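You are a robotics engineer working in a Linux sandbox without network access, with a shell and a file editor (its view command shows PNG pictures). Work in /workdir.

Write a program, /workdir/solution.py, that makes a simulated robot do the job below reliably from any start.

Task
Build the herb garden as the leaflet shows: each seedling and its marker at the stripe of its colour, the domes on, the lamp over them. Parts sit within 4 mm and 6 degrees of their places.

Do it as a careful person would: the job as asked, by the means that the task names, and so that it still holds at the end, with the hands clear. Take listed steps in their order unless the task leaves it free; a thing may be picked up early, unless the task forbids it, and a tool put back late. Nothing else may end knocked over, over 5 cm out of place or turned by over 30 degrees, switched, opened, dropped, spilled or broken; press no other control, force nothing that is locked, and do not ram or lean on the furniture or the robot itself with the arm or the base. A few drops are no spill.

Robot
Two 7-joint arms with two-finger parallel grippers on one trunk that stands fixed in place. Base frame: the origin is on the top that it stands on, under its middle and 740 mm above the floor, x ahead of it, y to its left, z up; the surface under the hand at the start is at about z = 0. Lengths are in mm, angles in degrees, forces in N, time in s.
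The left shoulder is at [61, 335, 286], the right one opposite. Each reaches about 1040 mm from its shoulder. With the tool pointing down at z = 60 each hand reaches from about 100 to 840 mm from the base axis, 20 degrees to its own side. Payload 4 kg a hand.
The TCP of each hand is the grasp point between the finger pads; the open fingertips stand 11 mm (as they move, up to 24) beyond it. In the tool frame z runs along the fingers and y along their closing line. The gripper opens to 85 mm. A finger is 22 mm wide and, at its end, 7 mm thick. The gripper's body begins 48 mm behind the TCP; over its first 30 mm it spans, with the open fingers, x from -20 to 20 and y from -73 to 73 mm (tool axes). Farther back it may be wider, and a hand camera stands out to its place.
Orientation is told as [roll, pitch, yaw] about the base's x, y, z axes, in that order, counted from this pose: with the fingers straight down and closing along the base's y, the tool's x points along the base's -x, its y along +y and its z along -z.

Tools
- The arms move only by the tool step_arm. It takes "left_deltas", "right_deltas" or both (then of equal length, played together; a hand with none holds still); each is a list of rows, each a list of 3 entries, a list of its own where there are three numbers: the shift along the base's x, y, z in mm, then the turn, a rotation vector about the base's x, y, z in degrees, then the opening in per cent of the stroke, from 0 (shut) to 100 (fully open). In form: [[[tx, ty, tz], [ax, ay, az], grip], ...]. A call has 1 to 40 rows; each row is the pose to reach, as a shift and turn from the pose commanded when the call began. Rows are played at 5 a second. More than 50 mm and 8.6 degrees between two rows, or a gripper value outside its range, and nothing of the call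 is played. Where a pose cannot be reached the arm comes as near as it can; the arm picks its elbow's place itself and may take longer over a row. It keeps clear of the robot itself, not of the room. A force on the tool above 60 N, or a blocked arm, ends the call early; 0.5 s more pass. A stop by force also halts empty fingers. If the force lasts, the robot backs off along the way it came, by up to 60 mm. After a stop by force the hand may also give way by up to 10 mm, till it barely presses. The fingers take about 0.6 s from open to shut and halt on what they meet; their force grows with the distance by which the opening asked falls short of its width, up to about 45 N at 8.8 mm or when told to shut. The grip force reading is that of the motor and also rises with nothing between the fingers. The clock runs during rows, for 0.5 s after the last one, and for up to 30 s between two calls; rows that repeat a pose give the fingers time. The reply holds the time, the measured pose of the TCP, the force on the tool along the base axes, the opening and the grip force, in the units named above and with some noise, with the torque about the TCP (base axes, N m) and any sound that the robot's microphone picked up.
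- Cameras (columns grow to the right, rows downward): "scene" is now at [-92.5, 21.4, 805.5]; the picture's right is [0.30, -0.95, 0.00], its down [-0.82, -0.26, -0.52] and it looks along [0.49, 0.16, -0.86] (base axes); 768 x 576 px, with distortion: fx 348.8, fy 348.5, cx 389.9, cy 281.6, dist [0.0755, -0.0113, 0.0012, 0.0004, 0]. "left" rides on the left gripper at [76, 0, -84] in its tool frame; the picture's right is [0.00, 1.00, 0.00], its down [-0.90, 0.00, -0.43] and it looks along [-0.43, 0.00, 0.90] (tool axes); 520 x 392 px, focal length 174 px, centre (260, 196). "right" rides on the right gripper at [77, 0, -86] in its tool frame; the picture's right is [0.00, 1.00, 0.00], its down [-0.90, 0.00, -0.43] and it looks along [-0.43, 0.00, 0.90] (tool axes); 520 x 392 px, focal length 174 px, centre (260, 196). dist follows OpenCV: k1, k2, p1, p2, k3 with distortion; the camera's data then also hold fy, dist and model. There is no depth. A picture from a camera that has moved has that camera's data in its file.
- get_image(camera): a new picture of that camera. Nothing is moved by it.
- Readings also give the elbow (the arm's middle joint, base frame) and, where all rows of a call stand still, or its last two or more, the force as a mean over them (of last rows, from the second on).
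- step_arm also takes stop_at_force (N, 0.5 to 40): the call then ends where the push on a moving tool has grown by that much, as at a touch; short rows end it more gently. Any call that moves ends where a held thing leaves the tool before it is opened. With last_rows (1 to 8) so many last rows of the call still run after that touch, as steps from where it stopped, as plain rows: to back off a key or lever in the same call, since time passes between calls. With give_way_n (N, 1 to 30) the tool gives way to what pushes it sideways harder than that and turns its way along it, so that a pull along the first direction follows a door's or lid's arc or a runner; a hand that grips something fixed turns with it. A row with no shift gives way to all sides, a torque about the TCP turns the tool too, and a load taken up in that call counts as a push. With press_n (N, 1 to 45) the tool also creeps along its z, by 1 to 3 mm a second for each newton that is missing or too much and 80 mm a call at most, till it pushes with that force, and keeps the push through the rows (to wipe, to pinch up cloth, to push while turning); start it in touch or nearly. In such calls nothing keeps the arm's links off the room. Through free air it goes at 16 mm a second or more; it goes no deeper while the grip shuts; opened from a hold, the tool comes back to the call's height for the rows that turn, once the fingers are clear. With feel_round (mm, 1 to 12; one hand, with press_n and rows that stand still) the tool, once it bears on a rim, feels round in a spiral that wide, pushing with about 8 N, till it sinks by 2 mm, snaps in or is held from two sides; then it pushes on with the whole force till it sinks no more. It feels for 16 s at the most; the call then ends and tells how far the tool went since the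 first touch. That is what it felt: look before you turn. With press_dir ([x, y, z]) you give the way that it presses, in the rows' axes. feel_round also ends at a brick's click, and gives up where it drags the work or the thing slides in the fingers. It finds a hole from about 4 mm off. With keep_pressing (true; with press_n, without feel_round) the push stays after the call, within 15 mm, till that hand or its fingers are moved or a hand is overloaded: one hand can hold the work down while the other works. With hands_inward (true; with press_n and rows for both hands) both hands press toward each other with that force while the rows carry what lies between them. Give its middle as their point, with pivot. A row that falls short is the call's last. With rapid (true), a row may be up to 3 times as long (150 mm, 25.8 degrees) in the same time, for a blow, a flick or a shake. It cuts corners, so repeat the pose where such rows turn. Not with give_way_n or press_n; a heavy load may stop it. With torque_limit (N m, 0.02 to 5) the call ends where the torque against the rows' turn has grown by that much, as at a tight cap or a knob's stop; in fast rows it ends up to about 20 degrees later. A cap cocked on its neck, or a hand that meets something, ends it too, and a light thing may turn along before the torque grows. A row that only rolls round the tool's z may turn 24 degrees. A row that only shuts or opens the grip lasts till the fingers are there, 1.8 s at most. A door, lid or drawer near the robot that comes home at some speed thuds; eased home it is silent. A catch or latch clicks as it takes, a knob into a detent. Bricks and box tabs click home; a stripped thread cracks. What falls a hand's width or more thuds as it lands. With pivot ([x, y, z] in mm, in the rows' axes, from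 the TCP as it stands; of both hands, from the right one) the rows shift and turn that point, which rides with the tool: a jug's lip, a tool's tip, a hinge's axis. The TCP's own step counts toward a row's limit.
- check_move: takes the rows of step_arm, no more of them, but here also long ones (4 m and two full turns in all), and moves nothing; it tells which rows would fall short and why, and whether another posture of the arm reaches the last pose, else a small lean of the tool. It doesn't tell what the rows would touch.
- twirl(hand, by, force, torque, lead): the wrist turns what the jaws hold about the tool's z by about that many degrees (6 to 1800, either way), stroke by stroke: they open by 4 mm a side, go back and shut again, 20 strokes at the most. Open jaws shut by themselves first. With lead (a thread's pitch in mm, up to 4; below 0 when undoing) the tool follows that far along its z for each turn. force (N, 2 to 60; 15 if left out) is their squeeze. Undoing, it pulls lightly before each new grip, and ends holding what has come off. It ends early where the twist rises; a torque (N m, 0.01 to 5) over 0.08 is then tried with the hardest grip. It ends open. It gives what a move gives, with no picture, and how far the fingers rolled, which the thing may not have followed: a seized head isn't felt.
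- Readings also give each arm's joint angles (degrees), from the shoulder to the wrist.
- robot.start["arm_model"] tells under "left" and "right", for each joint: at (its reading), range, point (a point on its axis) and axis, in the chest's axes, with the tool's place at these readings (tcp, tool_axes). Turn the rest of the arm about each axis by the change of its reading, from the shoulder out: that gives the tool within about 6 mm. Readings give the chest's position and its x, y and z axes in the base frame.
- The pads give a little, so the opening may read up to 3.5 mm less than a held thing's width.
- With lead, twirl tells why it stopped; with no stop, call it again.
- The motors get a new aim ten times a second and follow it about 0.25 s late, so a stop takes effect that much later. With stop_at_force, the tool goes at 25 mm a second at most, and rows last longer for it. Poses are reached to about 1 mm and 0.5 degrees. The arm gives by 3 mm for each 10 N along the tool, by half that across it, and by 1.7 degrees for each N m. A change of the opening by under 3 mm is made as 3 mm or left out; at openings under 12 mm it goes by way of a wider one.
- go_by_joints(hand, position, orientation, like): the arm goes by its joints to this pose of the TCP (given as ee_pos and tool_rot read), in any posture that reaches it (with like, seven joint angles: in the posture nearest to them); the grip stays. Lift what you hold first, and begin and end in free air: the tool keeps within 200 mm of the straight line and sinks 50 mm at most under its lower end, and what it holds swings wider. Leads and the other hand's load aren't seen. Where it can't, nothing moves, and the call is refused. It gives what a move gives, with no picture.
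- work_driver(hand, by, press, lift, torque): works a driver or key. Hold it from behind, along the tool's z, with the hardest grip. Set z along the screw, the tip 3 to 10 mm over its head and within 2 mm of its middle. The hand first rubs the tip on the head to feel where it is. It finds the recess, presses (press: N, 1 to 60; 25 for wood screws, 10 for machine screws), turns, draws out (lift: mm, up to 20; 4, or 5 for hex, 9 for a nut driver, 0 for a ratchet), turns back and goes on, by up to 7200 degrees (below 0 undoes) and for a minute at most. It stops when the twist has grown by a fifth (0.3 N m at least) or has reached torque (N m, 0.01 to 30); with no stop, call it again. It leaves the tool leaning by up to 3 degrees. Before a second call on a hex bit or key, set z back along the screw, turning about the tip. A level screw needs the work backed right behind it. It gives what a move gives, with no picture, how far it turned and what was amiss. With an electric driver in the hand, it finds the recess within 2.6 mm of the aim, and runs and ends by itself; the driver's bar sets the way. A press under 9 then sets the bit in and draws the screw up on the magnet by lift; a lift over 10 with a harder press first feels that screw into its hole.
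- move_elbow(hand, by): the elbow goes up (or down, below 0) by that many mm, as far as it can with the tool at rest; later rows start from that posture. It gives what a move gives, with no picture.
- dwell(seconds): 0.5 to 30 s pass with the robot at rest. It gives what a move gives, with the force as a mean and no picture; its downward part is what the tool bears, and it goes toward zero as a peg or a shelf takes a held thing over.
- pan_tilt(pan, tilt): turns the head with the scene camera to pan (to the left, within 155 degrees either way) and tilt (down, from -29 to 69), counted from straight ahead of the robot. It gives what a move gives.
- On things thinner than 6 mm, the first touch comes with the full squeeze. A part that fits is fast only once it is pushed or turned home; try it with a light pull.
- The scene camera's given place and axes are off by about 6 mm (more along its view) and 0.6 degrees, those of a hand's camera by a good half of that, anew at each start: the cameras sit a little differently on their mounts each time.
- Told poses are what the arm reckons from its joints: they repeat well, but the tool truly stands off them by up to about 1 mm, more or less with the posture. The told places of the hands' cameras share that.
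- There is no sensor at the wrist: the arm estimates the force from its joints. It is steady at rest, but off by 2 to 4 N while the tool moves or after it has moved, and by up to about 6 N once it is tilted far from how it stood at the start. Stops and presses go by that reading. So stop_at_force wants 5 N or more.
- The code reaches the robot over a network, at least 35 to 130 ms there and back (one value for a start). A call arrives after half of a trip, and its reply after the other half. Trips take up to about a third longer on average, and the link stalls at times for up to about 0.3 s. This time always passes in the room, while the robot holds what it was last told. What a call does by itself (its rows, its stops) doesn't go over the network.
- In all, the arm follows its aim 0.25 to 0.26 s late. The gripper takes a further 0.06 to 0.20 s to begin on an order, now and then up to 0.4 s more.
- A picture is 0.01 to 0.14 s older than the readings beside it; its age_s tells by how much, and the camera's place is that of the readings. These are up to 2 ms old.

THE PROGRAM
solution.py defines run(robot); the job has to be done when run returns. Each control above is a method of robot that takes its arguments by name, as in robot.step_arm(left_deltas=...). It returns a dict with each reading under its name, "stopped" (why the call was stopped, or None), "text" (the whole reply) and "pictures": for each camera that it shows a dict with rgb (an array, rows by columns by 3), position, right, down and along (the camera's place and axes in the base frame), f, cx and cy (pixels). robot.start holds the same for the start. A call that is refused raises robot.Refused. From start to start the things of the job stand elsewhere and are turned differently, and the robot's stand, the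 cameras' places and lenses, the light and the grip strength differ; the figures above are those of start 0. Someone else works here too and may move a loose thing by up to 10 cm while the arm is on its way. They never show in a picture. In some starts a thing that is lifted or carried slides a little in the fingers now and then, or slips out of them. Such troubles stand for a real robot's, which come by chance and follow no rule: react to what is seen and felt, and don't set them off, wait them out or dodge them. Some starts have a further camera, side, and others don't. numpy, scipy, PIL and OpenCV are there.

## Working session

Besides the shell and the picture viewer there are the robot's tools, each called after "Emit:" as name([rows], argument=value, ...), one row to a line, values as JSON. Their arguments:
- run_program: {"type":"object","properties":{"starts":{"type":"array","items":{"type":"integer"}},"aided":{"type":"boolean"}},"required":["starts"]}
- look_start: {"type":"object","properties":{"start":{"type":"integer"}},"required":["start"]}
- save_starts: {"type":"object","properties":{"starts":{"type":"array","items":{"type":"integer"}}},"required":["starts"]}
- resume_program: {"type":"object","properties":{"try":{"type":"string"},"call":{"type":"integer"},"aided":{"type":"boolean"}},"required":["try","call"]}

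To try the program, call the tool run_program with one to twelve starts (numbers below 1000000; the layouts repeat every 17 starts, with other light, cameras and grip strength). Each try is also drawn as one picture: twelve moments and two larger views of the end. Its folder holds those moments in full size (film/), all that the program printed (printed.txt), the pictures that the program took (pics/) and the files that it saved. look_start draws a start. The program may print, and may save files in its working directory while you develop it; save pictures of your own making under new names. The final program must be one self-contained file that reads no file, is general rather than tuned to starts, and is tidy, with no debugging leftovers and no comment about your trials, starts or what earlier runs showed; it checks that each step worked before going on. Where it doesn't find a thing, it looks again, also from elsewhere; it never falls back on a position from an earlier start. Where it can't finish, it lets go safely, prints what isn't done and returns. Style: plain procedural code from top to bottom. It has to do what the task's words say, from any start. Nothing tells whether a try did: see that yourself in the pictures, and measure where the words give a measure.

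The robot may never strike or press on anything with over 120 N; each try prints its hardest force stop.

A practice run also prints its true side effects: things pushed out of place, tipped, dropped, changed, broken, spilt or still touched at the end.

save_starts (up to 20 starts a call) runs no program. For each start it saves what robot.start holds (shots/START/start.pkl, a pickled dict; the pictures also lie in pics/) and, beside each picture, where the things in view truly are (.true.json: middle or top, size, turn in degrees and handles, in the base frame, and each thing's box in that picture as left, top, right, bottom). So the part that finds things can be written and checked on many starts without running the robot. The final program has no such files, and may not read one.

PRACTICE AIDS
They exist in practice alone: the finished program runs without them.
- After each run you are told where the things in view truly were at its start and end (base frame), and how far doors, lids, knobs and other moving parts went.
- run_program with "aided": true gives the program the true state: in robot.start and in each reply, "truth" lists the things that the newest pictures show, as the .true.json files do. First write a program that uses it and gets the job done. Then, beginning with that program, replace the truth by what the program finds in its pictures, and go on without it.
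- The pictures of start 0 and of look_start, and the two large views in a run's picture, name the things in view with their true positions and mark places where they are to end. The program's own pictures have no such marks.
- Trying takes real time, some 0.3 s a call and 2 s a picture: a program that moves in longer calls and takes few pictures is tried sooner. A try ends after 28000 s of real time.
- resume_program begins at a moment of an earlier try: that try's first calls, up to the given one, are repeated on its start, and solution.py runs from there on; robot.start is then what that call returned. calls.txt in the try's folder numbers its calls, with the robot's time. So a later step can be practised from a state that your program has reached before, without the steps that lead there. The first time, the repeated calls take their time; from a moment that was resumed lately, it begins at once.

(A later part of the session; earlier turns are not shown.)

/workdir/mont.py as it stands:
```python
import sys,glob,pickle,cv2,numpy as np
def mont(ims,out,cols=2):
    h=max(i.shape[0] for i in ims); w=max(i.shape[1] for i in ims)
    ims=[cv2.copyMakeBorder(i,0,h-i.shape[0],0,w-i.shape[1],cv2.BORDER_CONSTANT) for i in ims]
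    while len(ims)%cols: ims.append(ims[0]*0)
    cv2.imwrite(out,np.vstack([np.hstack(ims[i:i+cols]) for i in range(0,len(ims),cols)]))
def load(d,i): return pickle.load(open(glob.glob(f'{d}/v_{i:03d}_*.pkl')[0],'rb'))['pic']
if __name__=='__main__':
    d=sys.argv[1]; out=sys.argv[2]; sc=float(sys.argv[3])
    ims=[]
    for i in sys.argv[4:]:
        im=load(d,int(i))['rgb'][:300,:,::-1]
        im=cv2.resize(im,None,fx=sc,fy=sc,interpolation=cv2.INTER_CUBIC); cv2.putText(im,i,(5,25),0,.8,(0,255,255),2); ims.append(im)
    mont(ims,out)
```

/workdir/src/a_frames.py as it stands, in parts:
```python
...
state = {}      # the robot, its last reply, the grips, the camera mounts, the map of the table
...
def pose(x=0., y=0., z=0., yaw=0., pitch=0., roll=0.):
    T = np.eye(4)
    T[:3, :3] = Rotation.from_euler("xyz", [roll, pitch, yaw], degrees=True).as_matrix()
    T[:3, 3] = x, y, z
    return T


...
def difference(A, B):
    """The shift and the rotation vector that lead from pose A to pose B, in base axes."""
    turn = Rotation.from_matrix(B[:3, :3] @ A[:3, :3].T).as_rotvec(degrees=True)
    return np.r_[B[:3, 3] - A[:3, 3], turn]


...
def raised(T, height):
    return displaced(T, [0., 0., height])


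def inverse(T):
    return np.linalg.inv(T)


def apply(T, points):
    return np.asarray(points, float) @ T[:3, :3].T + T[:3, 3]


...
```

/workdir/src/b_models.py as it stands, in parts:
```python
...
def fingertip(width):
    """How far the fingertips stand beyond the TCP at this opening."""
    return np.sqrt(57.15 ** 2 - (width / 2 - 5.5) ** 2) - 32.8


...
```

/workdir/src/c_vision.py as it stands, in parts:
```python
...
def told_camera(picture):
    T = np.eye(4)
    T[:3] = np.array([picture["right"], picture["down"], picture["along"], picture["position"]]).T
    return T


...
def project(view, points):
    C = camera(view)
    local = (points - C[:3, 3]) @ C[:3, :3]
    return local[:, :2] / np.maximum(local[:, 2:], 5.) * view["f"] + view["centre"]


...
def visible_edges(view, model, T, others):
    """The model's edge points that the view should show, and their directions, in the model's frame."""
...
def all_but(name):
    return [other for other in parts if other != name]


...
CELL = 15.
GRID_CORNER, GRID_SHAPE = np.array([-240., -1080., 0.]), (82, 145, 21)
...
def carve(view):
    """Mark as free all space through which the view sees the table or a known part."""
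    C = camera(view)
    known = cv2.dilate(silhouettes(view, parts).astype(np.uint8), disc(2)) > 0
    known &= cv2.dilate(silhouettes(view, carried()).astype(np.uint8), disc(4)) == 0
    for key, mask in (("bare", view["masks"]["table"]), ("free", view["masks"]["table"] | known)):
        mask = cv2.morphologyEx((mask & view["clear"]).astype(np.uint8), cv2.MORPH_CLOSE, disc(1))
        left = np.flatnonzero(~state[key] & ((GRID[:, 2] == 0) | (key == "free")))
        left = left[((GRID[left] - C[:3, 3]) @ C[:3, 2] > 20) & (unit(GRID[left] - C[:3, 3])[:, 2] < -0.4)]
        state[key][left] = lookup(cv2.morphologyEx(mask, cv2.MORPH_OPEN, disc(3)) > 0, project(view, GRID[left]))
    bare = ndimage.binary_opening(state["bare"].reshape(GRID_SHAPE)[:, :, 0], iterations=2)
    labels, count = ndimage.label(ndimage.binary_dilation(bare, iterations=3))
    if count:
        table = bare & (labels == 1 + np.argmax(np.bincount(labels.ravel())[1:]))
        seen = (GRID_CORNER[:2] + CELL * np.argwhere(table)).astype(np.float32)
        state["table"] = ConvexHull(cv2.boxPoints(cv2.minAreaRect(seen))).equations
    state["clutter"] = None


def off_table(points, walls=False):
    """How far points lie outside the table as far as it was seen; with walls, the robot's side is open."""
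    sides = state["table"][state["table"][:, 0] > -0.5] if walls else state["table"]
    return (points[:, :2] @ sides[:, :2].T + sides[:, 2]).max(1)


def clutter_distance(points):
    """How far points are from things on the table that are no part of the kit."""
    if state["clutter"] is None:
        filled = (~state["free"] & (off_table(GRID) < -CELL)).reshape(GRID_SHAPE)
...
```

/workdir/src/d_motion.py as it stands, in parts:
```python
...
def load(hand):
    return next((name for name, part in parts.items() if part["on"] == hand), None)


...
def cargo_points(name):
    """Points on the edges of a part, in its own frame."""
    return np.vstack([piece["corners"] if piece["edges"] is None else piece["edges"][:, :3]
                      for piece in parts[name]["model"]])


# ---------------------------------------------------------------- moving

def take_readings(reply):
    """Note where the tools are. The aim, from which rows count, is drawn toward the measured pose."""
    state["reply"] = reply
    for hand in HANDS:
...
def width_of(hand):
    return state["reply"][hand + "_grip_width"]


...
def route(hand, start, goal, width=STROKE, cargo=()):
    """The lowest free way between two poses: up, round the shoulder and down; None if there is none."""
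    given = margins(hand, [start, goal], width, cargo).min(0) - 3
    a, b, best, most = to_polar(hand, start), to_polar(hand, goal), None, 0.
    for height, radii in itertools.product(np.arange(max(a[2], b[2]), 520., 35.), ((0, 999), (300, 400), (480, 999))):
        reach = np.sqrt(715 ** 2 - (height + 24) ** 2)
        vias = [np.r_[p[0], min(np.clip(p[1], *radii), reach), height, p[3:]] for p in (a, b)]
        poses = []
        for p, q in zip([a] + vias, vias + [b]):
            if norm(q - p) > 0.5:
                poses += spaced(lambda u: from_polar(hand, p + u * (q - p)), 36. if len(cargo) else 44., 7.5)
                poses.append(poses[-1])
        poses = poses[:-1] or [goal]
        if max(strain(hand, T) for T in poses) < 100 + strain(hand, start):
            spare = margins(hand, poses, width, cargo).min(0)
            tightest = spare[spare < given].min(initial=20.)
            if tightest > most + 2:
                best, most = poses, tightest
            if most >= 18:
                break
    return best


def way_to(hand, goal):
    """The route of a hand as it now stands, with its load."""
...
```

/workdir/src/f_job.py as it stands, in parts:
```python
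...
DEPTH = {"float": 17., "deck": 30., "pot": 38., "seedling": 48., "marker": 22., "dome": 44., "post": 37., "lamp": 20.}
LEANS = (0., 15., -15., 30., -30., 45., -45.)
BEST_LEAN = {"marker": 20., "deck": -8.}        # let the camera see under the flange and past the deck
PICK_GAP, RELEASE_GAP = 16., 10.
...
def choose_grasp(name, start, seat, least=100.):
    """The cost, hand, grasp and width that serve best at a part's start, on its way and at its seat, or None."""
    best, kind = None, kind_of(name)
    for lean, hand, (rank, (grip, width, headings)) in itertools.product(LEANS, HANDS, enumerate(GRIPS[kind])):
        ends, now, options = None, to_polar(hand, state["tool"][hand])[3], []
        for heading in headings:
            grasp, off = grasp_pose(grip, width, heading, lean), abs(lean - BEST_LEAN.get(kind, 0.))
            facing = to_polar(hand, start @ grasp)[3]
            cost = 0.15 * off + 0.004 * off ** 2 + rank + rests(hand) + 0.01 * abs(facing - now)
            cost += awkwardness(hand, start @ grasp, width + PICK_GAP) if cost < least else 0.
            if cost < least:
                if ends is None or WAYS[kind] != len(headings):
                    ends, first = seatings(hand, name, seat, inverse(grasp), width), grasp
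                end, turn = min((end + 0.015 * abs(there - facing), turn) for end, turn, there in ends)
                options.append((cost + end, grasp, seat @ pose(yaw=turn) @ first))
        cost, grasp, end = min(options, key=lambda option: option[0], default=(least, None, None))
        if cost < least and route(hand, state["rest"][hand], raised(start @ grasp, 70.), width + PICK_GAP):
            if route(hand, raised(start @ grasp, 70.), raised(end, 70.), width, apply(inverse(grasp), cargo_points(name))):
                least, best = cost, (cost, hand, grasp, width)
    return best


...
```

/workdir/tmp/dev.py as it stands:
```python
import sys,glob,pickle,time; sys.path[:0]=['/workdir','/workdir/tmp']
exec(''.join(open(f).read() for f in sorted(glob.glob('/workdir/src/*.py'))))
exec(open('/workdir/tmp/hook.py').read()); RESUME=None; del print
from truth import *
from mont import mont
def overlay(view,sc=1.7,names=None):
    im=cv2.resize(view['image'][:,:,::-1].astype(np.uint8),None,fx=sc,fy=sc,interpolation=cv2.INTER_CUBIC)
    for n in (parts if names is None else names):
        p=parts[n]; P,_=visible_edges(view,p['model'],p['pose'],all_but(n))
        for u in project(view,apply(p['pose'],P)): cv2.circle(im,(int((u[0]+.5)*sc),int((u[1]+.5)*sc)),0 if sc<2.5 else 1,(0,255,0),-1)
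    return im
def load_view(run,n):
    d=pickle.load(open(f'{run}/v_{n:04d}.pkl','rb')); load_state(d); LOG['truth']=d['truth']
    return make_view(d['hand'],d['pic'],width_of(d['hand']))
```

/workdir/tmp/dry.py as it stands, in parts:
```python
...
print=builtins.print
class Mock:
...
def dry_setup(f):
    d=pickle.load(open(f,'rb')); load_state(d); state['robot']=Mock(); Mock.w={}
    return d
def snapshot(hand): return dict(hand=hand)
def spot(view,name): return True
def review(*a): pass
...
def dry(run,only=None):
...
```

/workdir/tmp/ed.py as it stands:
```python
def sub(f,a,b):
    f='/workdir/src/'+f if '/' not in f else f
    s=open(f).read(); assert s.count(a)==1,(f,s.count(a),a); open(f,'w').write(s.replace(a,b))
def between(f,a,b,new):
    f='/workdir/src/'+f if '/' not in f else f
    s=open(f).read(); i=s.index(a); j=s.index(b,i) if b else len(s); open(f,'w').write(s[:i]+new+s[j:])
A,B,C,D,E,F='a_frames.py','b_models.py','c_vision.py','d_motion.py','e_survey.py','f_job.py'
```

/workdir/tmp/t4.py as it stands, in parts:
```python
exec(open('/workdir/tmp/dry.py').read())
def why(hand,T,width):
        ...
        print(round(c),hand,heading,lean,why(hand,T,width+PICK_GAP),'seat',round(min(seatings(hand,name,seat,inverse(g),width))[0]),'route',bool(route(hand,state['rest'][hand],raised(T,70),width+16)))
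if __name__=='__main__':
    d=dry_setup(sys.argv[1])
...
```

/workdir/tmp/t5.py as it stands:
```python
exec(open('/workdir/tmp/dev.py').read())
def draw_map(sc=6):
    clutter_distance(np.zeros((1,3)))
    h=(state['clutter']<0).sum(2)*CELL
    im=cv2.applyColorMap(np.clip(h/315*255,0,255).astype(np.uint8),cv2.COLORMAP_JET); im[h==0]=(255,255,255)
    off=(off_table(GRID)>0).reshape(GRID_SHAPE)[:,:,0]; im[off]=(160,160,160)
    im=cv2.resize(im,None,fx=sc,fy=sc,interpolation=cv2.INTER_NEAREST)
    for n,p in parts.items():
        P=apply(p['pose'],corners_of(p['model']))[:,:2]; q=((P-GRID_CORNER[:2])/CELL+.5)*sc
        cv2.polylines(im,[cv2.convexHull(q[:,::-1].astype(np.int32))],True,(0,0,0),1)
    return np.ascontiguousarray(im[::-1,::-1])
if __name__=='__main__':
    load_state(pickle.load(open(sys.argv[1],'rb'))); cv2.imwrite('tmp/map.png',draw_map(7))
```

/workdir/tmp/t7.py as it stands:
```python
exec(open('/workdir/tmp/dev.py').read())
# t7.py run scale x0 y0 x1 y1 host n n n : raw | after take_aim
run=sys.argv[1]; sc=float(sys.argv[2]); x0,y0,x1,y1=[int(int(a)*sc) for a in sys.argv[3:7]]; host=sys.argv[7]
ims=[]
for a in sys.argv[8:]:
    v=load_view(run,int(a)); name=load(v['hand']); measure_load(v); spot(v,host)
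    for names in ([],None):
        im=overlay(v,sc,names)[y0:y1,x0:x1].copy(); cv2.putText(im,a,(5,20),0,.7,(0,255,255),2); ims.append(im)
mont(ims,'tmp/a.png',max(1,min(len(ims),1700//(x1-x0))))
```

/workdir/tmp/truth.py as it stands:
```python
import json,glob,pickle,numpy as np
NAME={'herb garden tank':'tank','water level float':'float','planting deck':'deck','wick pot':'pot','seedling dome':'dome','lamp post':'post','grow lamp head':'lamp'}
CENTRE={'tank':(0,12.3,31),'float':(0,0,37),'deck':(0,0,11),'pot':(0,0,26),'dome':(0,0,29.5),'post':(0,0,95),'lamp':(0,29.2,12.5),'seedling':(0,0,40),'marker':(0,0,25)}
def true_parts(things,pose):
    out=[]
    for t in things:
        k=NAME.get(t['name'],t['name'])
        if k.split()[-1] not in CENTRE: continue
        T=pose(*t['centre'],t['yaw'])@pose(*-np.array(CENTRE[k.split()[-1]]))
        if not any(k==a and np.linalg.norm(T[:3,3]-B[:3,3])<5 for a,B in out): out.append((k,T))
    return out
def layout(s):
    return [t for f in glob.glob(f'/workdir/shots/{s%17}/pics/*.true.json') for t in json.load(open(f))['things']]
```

View /workdir/tmp/a.png

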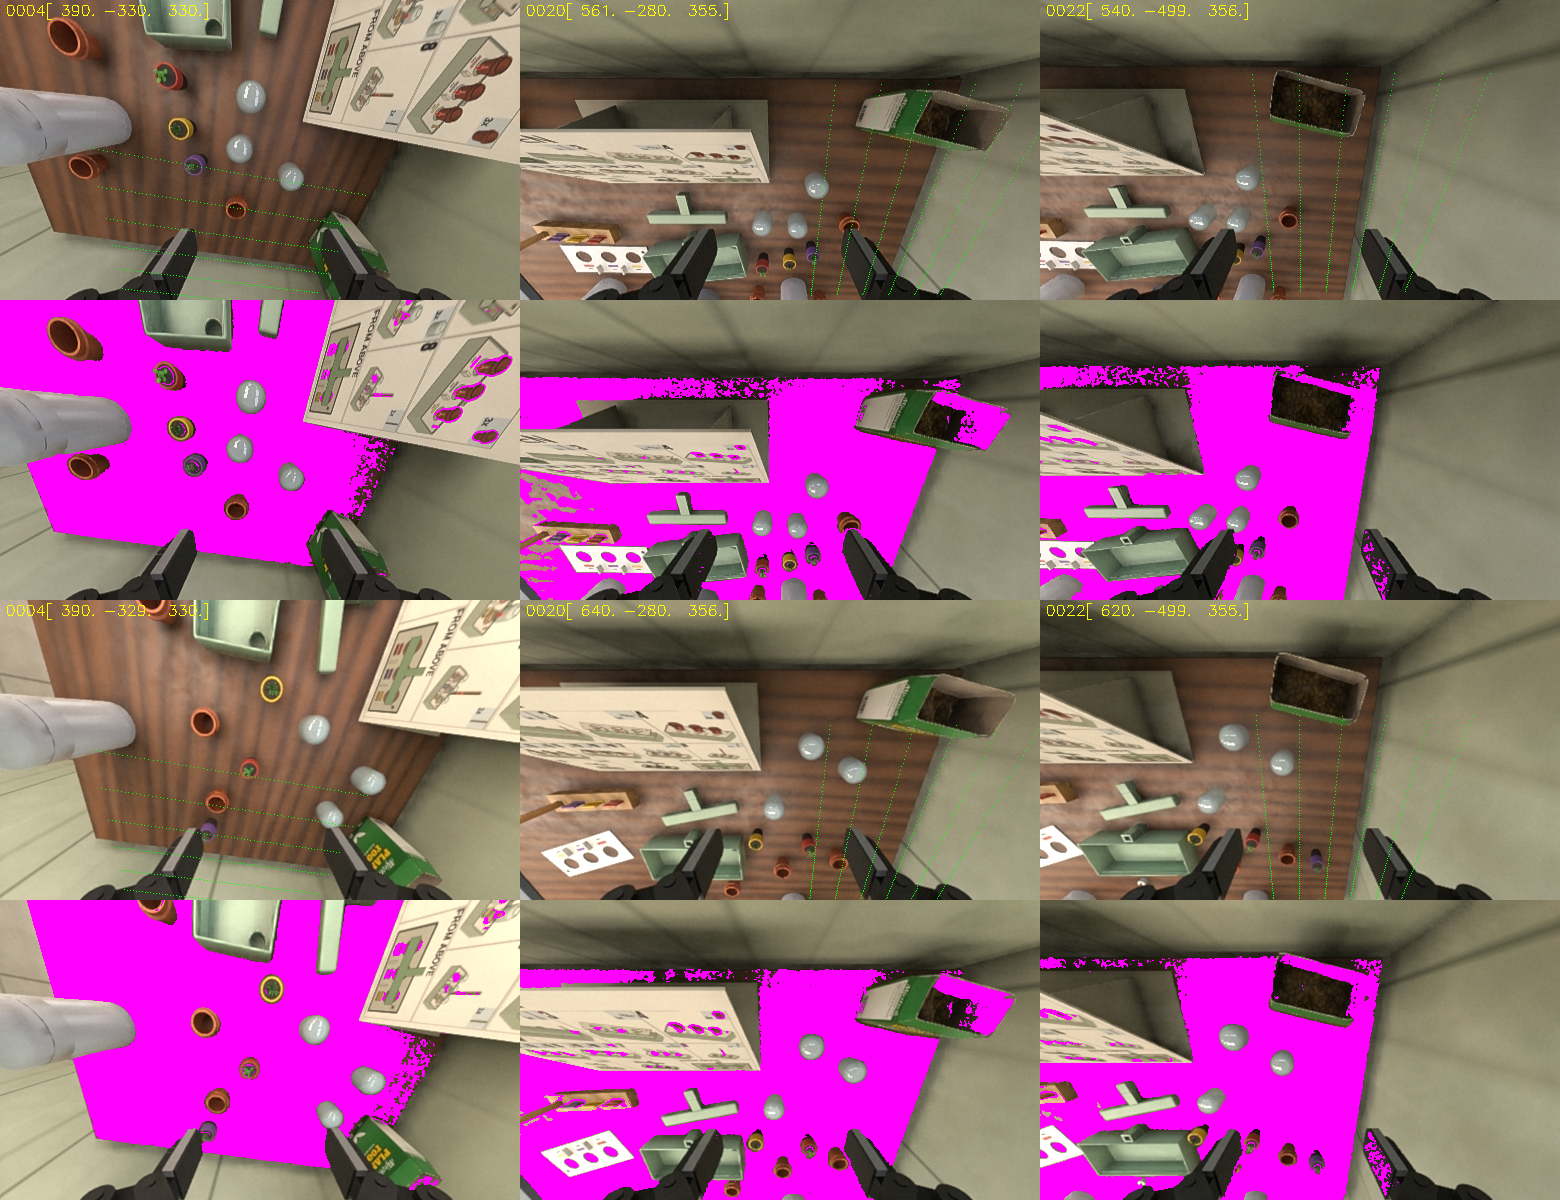

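```bash
cd /workdir && python3 - <<'E'
exec(open('tmp/ed.py').read())
between(C,'    bare = ndimage.binary_opening','def off_table','''    bare = ndimage.binary_opening(state["bare"].reshape(GRID_SHAPE)[:, :, 0], iterations=2)
    labels, count = ndimage.label(ndimage.binary_dilation(bare, iterations=3))
    if count:
        table = bare & (labels == 1 + np.argmax(np.bincount(labels.ravel())[1:]))
        state["table"] = table_sides(GRID_CORNER[:2] + CELL * np.argwhere(table))
    state["clutter"] = None


def table_sides(seen):
    """The sides of the rectangle that these points fill; stray patches at its far sides are cut off."""
    sides = ConvexHull(cv2.boxPoints(cv2.minAreaRect(seen.astype(np.float32)))).equations
    for side in sides:
        strips = np.bincount(np.round(-(seen @ side[:2] + side[2]) / CELL).astype(int))
        side[2] += CELL * np.argmax(strips > 0.25 * strips.max()) * (side[0] > -0.5)
    return sides


''')
sub(F,'LEANS = (0., 15., -15., 30., -30., 45., -45.)','LEANS = (0., 15., -15., 30., -30., 37., -37., 45., -45.)')
s=open('tmp/dry.py').read()
s=s.replace("state['robot']=Mock(); Mock.w={}","""state['robot']=Mock(); Mock.w={}
    bare = ndimage.binary_opening(state["bare"].reshape(GRID_SHAPE)[:, :, 0], iterations=2)
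    labels, count = ndimage.label(ndimage.binary_dilation(bare, iterations=3))
    state["table"] = table_sides(GRID_CORNER[:2] + CELL * np.argwhere(bare & (labels == 1 + np.argmax(np.bincount(labels.ravel())[1:]))))""")
open('tmp/dry.py','w').write(s)
E
cat > tmp/t5b.py <<'E'
exec(open('/workdir/tmp/t5.py').read().split("if __name__")[0].replace('dev.py','dry.py').replace("exec(open","_=sys=__import__('sys'); exec(open"))
ims=[]
for f in sys.argv[1:]:
    dry_setup(f); ims.append(draw_map(3)); print(f,state['table'].round(2).tolist())
mont(ims,'tmp/a.png',4)
E
python3 tmp/t5b.py runs/019_start*/s_float.pkl | cut -c1-140;  python3 tmp/t4.py runs/019_start39/s_float.pkl "pot 3"
```

```text
runs/019_start34/s_float.pkl [[-1.0, -0.02, -67.1], [0.02, -1.0, -485.09], [-0.02, 1.0, -824.37], [1.0, 0.02, -798.12]]
runs/019_start35/s_float.pkl [[-0.0, -1.0, -705.0], [1.0, -0.0, -750.0], [-1.0, 0.0, -105.0], [-0.0, 1.0, -585.0]]
runs/019_start36/s_float.pkl [[-0.0, -1.0, -570.0], [1.0, -0.0, -780.0], [-1.0, 0.0, -45.0], [-0.0, 1.0, -735.0]]
runs/019_start37/s_float.pkl [[-0.0, -1.0, -855.0], [1.0, -0.0, -795.0], [-1.0, 0.0, -60.0], [-0.0, 1.0, -420.0]]
runs/019_start38/s_float.pkl [[-0.0, -1.0, -660.0], [1.0, -0.0, -795.0], [-1.0, 0.0, -60.0], [-0.0, 1.0, -630.0]]
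runs/019_start39/s_float.pkl [[-0.0, -1.0, -660.0], [1.0, -0.0, -690.0], [-1.0, 0.0, -165.0], [-0.0, 1.0, -630.0]]
runs/019_start40/s_float.pkl [[-0.0, -1.0, -870.0], [1.0, -0.0, -780.0], [-1.0, 0.0, -45.0], [-0.0, 1.0, -435.0]]
runs/019_start41/s_float.pkl [[-0.0, -1.0, -465.0], [1.0, -0.0, -780.0], [-1.0, 0.0, -45.0], [-0.0, 1.0, -825.0]]
runs/019_start42/s_float.pkl [[-0.0, -1.0, -555.0], [1.0, -0.0, -795.0], [-1.0, 0.0, -60.0], [-0.0, 1.0, -720.0]]
runs/019_start43/s_float.pkl [[-0.0, -1.0, -870.0], [1.0, -0.0, -780.0], [-1.0, 0.0, -60.0], [-0.0, 1.0, -420.0]]
runs/019_start44/s_float.pkl [[-0.0, -1.0, -465.0], [1.0, -0.0, -780.0], [-1.0, 0.0, -60.0], [-0.0, 1.0, -825.0]]
runs/019_start45/s_float.pkl [[-0.0, -1.0, -405.0], [1.0, -0.0, -735.0], [-1.0, 0.0, -105.0], [-0.0, 1.0, -885.0]]
[[-0.0, -1.0, -660.0], [1.0, -0.0, -690.0], [-1.0, 0.0, -165.0], [-0.0, 1.0, -630.0]]
pot 3 [  23. -427.]
5 right 345 45.0 [-63, 286, 65, 20, 45, 0] q[-63, 42, 0, 137, 19, 46, 0] st4/2 5/8 14/14 38/38 11/11 366/354 seat 124 route True
9 right 240 45.0 [-137, 319, 65, -11, 45, 0] q[-137, 42, 0, 131, -10, 51, -2] st1/0 5/8 23/27 40/46 46/46 359/336 seat 124 route False
10 right 255 37.0 [-125, 293, 66, -8, 37, 0] q[-125, 36, 0, 136, -7, 45, -2] st3/1 4/8 25/25 52/52 26/26 361/314 seat 11 route False
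13 right 240 37.0 [-135, 284, 66, -13, 37, 0] q[-135, 36, 0, 137, -11, 43, -2] st4/1 5/8 24/24 46/46 65/65 356/299 seat 11 route False
13 right 345 37.0 [-65, 253, 66, 22, 37, 0] q[-65, 36, 0, 143, 22, 38, 1] st11/5 5/8 10/10 28/28 36/36 362/299 seat 11 route True
13 right 285 30.0 [-106, 263, 67, 3, 30, 0] q[-106, 31, 0, 141, 2, 38, 1] st8/2 4/8 22/28 41/41 12/12 362/286 seat 1 route False
13 right 300 30.0 [-97, 259, 67, 9, 30, 0] q[-97, 31, 0, 141, 7, 37, 2] st9/3 5/8 22/28 36/36 8/8 363/284 seat 1 route False
14 right 270 30.0 [-115, 263, 67, -3, 30, 0] q[-115, 31, 0, 141, -2, 38, -1] st8/2 5/8 22/28 42/42 26/26 360/283 seat 1 route False
```

View /workdir/tmp/a.png

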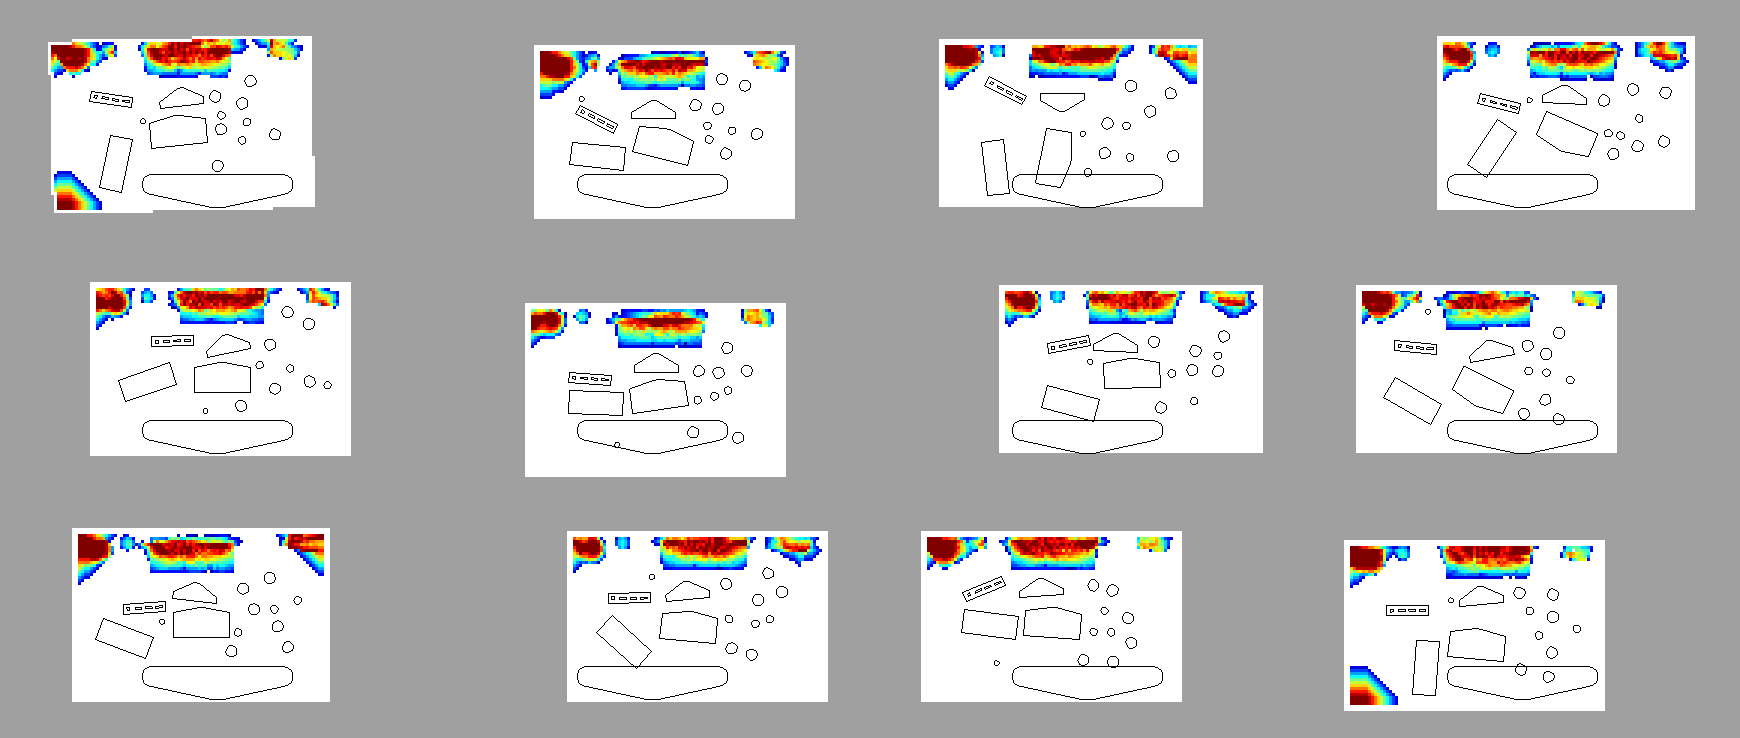

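```bash
cd /workdir && python3 - <<'E'
exec(open('tmp/ed.py').read())
sub(D,'''    for height, radii in itertools.product(np.arange(max(a[2], b[2]), 520., 35.), ((0, 999), (300, 400), (480, 999))):
''','''    for height, radii in itertools.product(np.arange(max(a[2], b[2]), 520., 35.), RADII):
''')
sub(D,'''# ---------------------------------------------------------------- moving
''','''# ---------------------------------------------------------------- moving

RADII = ((0, 999), (300, 400), (480, 999), (0, 240))    # bounds on the wrist's radius round the shoulder

''')
between(F,'        cost, grasp, end = min(options','    return best\n\n\ndef free_places','''        for cost, grasp, end in sorted(options, key=lambda option: option[0])[:3]:
            lifted, cargo = raised(start @ grasp, 70.), apply(inverse(grasp), cargo_points(name))
            if cost < least and route(hand, state["rest"][hand], lifted, width + PICK_GAP):
                if route(hand, lifted, raised(end, 70.), width, cargo):
                    least, best = cost, (cost, hand, grasp, width)
''')
E
(timeout 550 python3 tmp/dry.py runs/019_start3[4-9] > tmp/o1.txt 2>&1 &  timeout 550 python3 tmp/dry.py runs/019_start4* > tmp/o2.txt 2>&1; wait); cat tmp/o1.txt tmp/o2.txt | grep -vE "grasp .* c[0-9] [^V]*$|rest|sim"
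```

```text
    grasp deck c24 left [74, 312, 34, 4, 15, 0] at [40, -37, 34] 19.4s
    grasp float c13 left [-16, 482, 87, -61, 30, 0] at [2, -7, 87] 4.2s
    grasp deck c12 right [72, 589, 34, -78, 15, 0] at [40, -31, 34] 0.9s
    grasp pot 1 c10 left [-73, 652, 66, -43, -15, 0] at [1, 2, 66] 4.7s
    grasp deck c22 left [70, 314, 34, 26, 37, 0] at [40, -24, 34] 0.6s
    grasp pot 3 c11 right [-24, 327, 67, 11, 30, 0] at [5, -1, 67] 2.3s
    grasp thyme seedling c10 left [-68, 530, 74, 106, 15, 0] at [2, 1, 74] 2.3s
    grasp chives marker c12 left [-12, 391, 63, -106, 30, 0] at [7, 0, 55] 0.3s
    grasp deck c10 left [15, 352, 35, 3, 15, 0] at [40, -37, 34] 2.1s
    grasp float c13 right [80, 468, 87, -97, 30, 0] at [7, -2, 87] 22.0s
    grasp deck c12 right [72, 599, 34, -73, 15, 0] at [40, -31, 34] 4.6s
    grasp pot 2 c15 right [77, 311, 66, -11, 37, 0] at [4, 7, 66] 4.6s
    grasp pot 3 c21 right [-63, 286, 65, 20, 45, 0] at [11, -3, 65] 6.4s
    grasp pot 2 c12 right [-32, 309, 66, -9, 37, 0] at [6, -6, 66] 2.4s
    grasp pot 3 c10 left [-75, 494, 66, 100, 15, 0] at [2, 1, 66] 8.2s
    grasp deck c10 left [32, 295, 34, -52, 15, 0] at [-40, -31, 34] 1.9s
    grasp pot 1 c10 left [-72, 649, 66, 123, 15, 0] at [1, 1, 66] 7.0s
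    grasp float c11 left [55, 300, 87, -6, 30, 0] at [2, 7, 87] 0.9s
    grasp deck c18 left [71, 281, 35, 15, 15, 0] at [-40, -37, 34] 42.9s VIA [260.0, 600.0, 0.0] -90
    grasp deck c14 left [35, 400, 35, -35, 30, 0] at [40, -27, 35] 0.6s
    grasp pot 1 c10 left [-57, 468, 66, 88, 30, 0] at [5, 3, 67] 4.0s
    grasp basil marker c22 left [-11, 341, 62, -79, 45, 0] at [13, 0, 54] 1.2s
    grasp thyme marker c14 left [19, 351, 63, -108, 30, 0] at [7, 0, 55] 0.5s
```

```bash
cd /workdir && awk '/^== basil marker/,/^== dome 1/' runs/019_start42/printed.txt | grep -E "^==|depth|held|picture|seated|rec deck" | cut -c1-110 | head -60
```

```text
== basil marker call 193 t 358 wall 819
  #196 picture left
  #199 picture left
  #204 picture left
    held basil marker [0.8, 0.87, 0.76] d[0.4, -1.2, 0.7, 0.1, -0.9, -0.1]
    rec deck sp3.0 m0.95 s0.95 n197 d[0.3, -0.0, 0.0, 0.1, -0.0, 0.0]
  #207 picture left
    held basil marker [0.89, 0.85, 0.74] d[-0.4, -1.2, -0.1, 0.2, -0.1, -0.2]
    rec deck sp3.0 m0.90 s0.90 n164 d[0.1, -0.1, 0.2, -0.0, 0.1, -0.0]
   depth 0 [ 0.4  0.1 -0.8  0.2  0.   0. ]
  #212 picture left
    rec deck sp3.0 m0.90 s0.90 n173 d[0.1, -0.3, -0.0, 0.0, 0.0, 0.0]
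   seated basil marker 0.96 [-0.7 -0.9 -0.6  0.   0.1 -0.5]
== thyme marker call 212 t 389 wall 870
  #214 picture left
  #217 picture left
  #222 picture left
    held thyme marker [0.8, 0.75, 0.78] d[0.9, -1.0, -0.6, -0.1, 0.9, -0.2]
    rec deck sp3.0 m0.92 s0.92 n233 d[0.3, 0.1, -0.1, -0.0, 0.0, -0.1]
  #225 picture left
    held thyme marker [0.72, 0.67, 0.64] d[2.3, -1.2, 0.5, 0.1, 0.4, -0.1]
    rec deck sp3.0 m0.82 s0.84 n150 d[0.0, -0.0, 0.0, -0.0, -0.0, -0.0]
   depth 0 [-0.6  0.  19.8 -0.   0.2  0.1]
  #229 picture left
    held thyme marker [0.77, 0.76, 0.68] d[0.3, -0.0, 0.1, 0.1, 0.0, -0.1]
    rec deck sp3.0 m0.80 s0.82 n151 d[-0.2, -0.2, 0.0, -0.0, 0.0, 0.0]
   depth 1 [ 0.1 -0.1 21.9 -0.1  0.1  0.1]
  #233 picture left
    held thyme marker [0.7, 0.69, 0.67] d[0.6, -0.0, -0.1, 0.1, 0.3, -0.1]
    rec deck sp3.0 m0.81 s0.86 n147 d[0.2, 0.6, 0.1, 0.0, 0.0, 0.0]
   depth 2 [ 0.3 -0.  21.7  0.1 -0.4 -0.4]
  #237 picture left
    held thyme marker [0.67, 0.68, 0.71] d[0.3, 0.0, 0.1, 0.0, -0.1, 0.0]
    rec deck sp3.0 m0.82 s0.83 n153 d[-0.3, -0.2, -0.1, -0.0, 0.1, -0.0]
   depth 3 [ 0.3 -0.4 22.1  0.1  0.1  0.1]
  #241 picture left
    held thyme marker [0.68, 0.69, 0.68] d[0.7, 0.0, -0.2, 0.1, 0.5, -0.1]
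    rec deck sp3.0 m0.83 s0.83 n148 d[0.2, -0.1, -0.0, -0.0, 0.1, 0.0]
   depth 4 [-0.3  0.8 22.1  0.   0.1  0.1]
  #245 picture left
    held thyme marker [0.76, 0.76, 0.64] d[0.2, -0.0, 0.2, 0.0, -0.1, -0.0]
    rec deck sp3.0 m0.83 s0.85 n150 d[0.1, 0.1, -0.0, 0.0, 0.0, 0.0]
   depth 5 [-0.8 -0.9 21.9  0.   0.1  0.1]
  #249 picture left
    held thyme marker [0.69, 0.77, 0.77] d[0.1, 0.0, 0.3, 0.0, -0.3, -0.0]
    rec deck sp3.0 m0.83 s0.86 n147 d[0.1, -0.1, 0.2, -0.0, 0.0, 0.0]
   depth 6 [ 1.4 -0.8 -0.1 -0.4 -0.5  0. ]
  #254 picture left
    rec deck sp3.0 m0.89 s0.91 n192 d[0.1, 1.7, -0.4, -0.0, -0.0, -0.1]
   seated thyme marker 0.74 [-0.5 -0.1  0.9  1.2  0.2 -0.1]
== chives marker call 254 t 436 wall 966
  #256 picture left
  #259 picture left
  #264 picture left
    held chives marker [0.96, 0.94, 0.65] d[-0.9, -1.0, -0.3, 0.3, -0.1, -0.1]
    rec deck sp3.0 m0.94 s0.94 n135 d[0.3, -0.6, -0.1, -0.0, 0.0, -0.0]
  #267 picture left
    held chives marker [0.82, 0.85, 0.87] d[-0.2, -1.1, -0.7, 0.2, 0.8, -0.1]
    rec deck sp3.0 m0.99 s0.99 n76 d[-0.3, -0.1, -0.0, -0.1, 0.0, -0.0]
   depth 0 [-0.8 -0.4 21.7 -0.2  0.2 -0.2]
```

```bash
cd /workdir && python3 tmp/t7.py runs/019_start42 7 200 165 320 265 deck 225 249; grep -E "mounts" runs/019_start42/printed.txt | cut -c1-120; grep -E "#2(24|25|26|27|28|48|50|51) " runs/019_start42/printed.txt | cut -c1-130
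```

```text
    held thyme marker [0.72, 0.67, 0.64] d[2.3, -1.2, 0.5, 0.1, 0.4, -0.1]
    rec deck sp3.0 m0.82 s0.84 n150 d[0.0, -0.0, 0.0, -0.0, -0.0, -0.0]
    held thyme marker [0.69, 0.77, 0.77] d[0.1, 0.0, 0.3, 0.0, -0.3, -0.0]
    rec deck sp3.0 m0.83 s0.86 n147 d[0.1, -0.1, 0.2, -0.0, 0.0, 0.0]
    mounts [[2.59, -1.54, -3.96, -0.03, -0.15, -0.09], [4.03, -0.75, -4.16, 0.1, 0.27, -0.07]] {'robot': ([0.0, 0.0], 0.
  #224 step l t408 n10 [275.6, 72.9, 119.3] [-0.1, -31.0, 89.6] F[-0.4, 0.6, -0.9] w4.0 q[47, 41, -24, 100, 27, 75, 6] 
  #225 picture left
  #226 step l t409 n1 [276.0, 74.4, 118.3] [0.4, -30.5, 89.8] F[0.3, -2.0, -1.6] w4.0 q[46, 40, -24, 100, 26, 75, 6] 
  #227 step l t410 n14 [275.4, 74.6, 113.2] [0.4, -30.5, 89.8] F[-1.2, -0.7, 0.4] w4.0 q[46, 41, -25, 100, 27, 74, 5] stopped in r
  #228 step l t411 n2 [275.8, 74.4, 119.4] [0.4, -30.4, 89.8] F[-0.9, -0.3, -1.3] w4.0 q[46, 41, -25, 100, 27, 75, 6] 
  #248 step l t429 n2 [275.2, 77.1, 117.3] [0.4, -30.5, 89.8] F[-1.4, -0.8, -2.2] w4.0 q[46, 40, -25, 100, 27, 75, 6] 
  #250 step l t430 n1 [277.0, 78.0, 116.2] [-0.3, -30.0, 90.2] F[-1.9, -1.6, -1.2] w4.0 q[46, 40, -25, 101, 27, 74, 5] 
  #251 step l t433 n14 [276.7, 77.1, 91.6] [-0.3, -29.8, 90.1] F[-0.3, -3.2, -0.9] w4.0 q[46, 43, -24, 102, 28, 70, 4] stopped in 
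```

View /workdir/tmp/a.png

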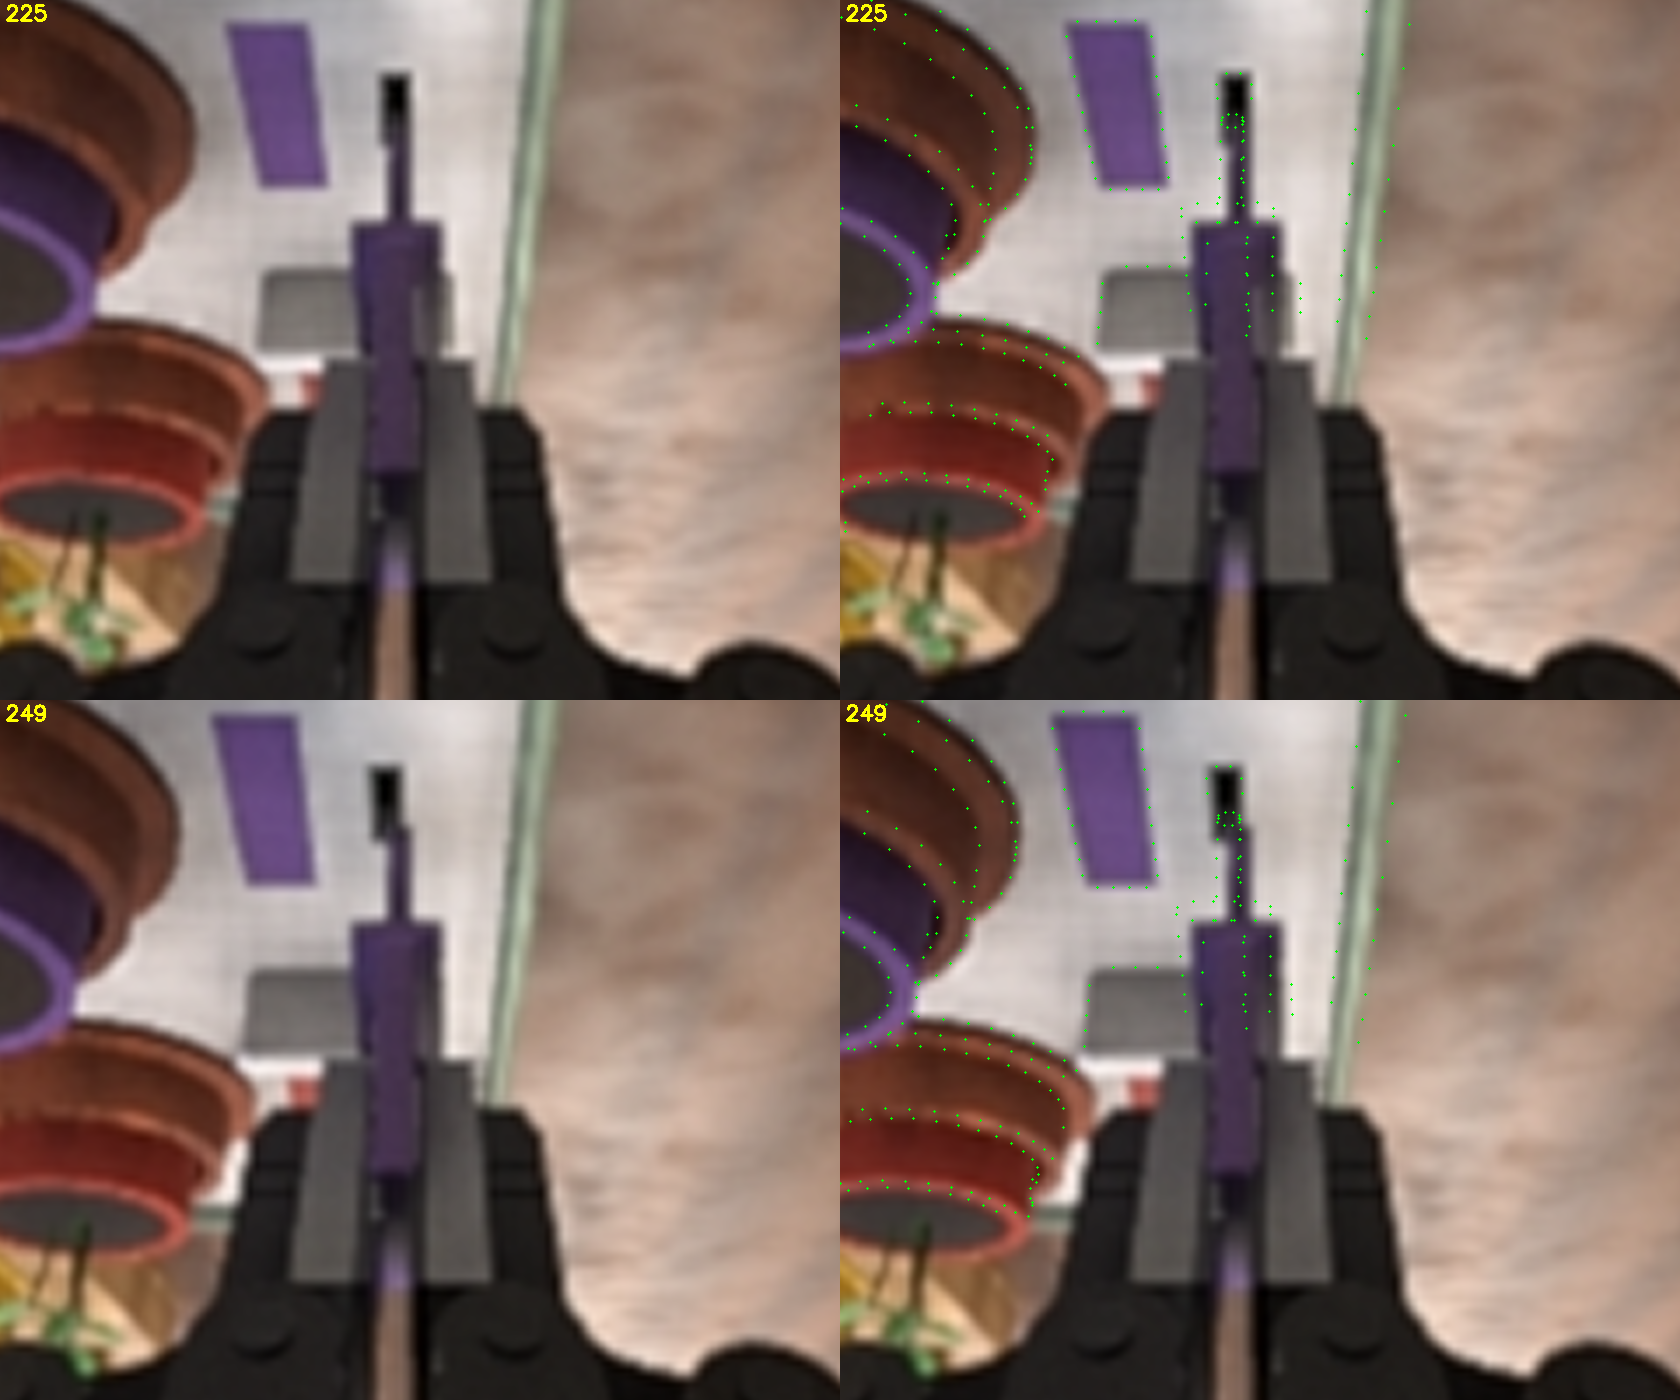

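```bash
cd /workdir && cat > tmp/t11.py <<'E'
exec(open('/workdir/tmp/dev.py').read())
v=load_view(sys.argv[1],int(sys.argv[2])); h=v['hand']; name=load(h); part=parts[name]
print(difference(state['tool'][h],v['tool']).round(2), width_of(h), part['hold'][:3,3].round(2))
grip=v["tool"] @ pose(z=fingertip(width_of(h)) - 8)
start=v['tool']@part['hold']
f=fit(v,part['model'],start,FIRM,all_but(name),grip)
ims=[]; sc=9
for T,extra in ((start,None),(f['pose'],f)):
    im=cv2.resize(v['image'][:,:,::-1].astype(np.uint8),None,fx=sc,fy=sc,interpolation=cv2.INTER_CUBIC)
    P,_=visible_edges(v,part['model'],T,all_but(name))
    for u in project(v,apply(T,P)): cv2.circle(im,(int((u[0]+.5)*sc),int((u[1]+.5)*sc)),1,(0,255,0),-1)
    if extra:
        for u in extra['pixels']: cv2.circle(im,(int((u[0]+.5)*sc),int((u[1]+.5)*sc)),1,(0,255,255),-1)
    ims.append(im[165*sc:245*sc,225*sc:295*sc])
print(f['support'],difference(part['hold'],inverse(v['tool'])@f['pose']).round(2))
mont(ims,'tmp/a.png',2)
E
python3 tmp/t11.py runs/019_start42 225
```

```text
[-0.89 -0.51  0.1   0.06  0.15 -0.04] 4.0 [22.29  0.   51.66]
0.7202041655666803 [ 2.33 -1.21  0.45  0.11  0.41 -0.12]
```

View /workdir/tmp/a.png

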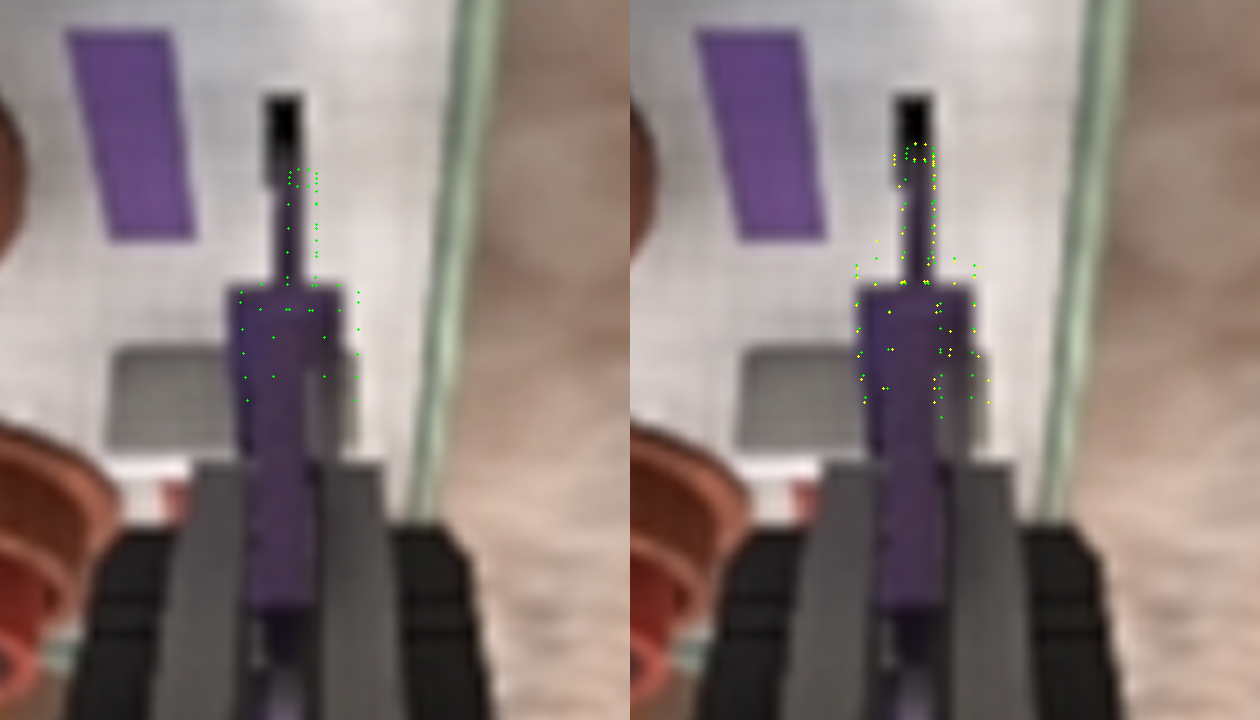

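```bash
cd /workdir && cat > tmp/t12.py <<'E'
exec(open('/workdir/tmp/dev.py').read())
for run in sys.argv[1:]:
    D={h:[] for h in HANDS}
    for f in sorted(glob.glob(run+'/v_*.pkl')):
        d=pickle.load(open(f,'rb')); h=d['hand']; s=d['state']
        D[h].append(difference(np.eye(4),inverse(s['tool'][h])@told_camera(d['pic'])@s['tool_in_camera'][h]))
    for h in HANDS:
        print(run[-2:],h[0],len(D[h]),'med',np.median(D[h],0).round(2).tolist(),'sd',np.std(D[h],0).round(2).tolist(), inverse(s['tool_in_camera'][h])[:3,3].round(2).tolist())
E
python3 tmp/t12.py runs/019_start42 runs/019_start38 runs/019_start41 runs/019_start37; python3 - <<'E'
import pickle
d=pickle.load(open('/workdir/runs/019_start42/v_0225.pkl','rb')); print({k:v for k,v in d['pic'].items() if k!='rgb'})
E
```

```text
42 l 69 med [0.44, 1.23, -0.43, -0.13, 0.01, 0.03] sd [0.37, 0.28, 0.24, 0.05, 0.08, 0.05] [76.7, -1.0, -86.0]
42 r 43 med [-0.42, 0.16, 0.15, -0.2, -0.11, -0.03] sd [0.19, 0.28, 0.27, 0.07, 0.07, 0.04] [76.9, 0.18, -86.2]
38 l 49 med [-0.5, 0.07, -0.07, 0.02, -0.1, 0.0] sd [0.47, 0.35, 0.21, 0.06, 0.06, 0.04] [77.2, 0.1, -86.4]
38 r 49 med [0.17, -0.24, -0.24, 0.07, -0.02, -0.01] sd [0.22, 0.23, 0.18, 0.05, 0.07, 0.03] [76.6, 0.2, -85.8]
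41 l 60 med [0.03, 0.63, 0.12, 0.09, 0.07, -0.01] sd [0.3, 0.32, 0.34, 0.06, 0.07, 0.05] [77.0, -0.5, -86.4]
41 r 45 med [-0.01, -0.36, -0.04, 0.16, 0.08, -0.02] sd [0.24, 0.27, 0.24, 0.09, 0.07, 0.04] [76.9, 0.28, -85.8]
37 l 13 med [-0.0, -0.48, -0.05, -0.05, 0.06, -0.06] sd [0.27, 0.33, 0.28, 0.05, 0.04, 0.03] [76.9, 0.4, -86.2]
37 r 55 med [0.12, 0.39, 0.14, -0.05, 0.01, -0.05] sd [0.22, 0.24, 0.21, 0.05, 0.04, 0.03] [76.7, -0.22, -86.1]
{'position': array([274.8, -37.7, 153.5]), 'right': array([-1.0e+00,  8.2e-03, -3.0e-04]), 'down': array([0.0043, 0.5521, 0.8338]), 'along': array([ 0.007 ,  0.8338, -0.5521]), 'f': 174.0, 'cx': 260.0, 'cy': 196.0, 'age_s': 0.044}
```

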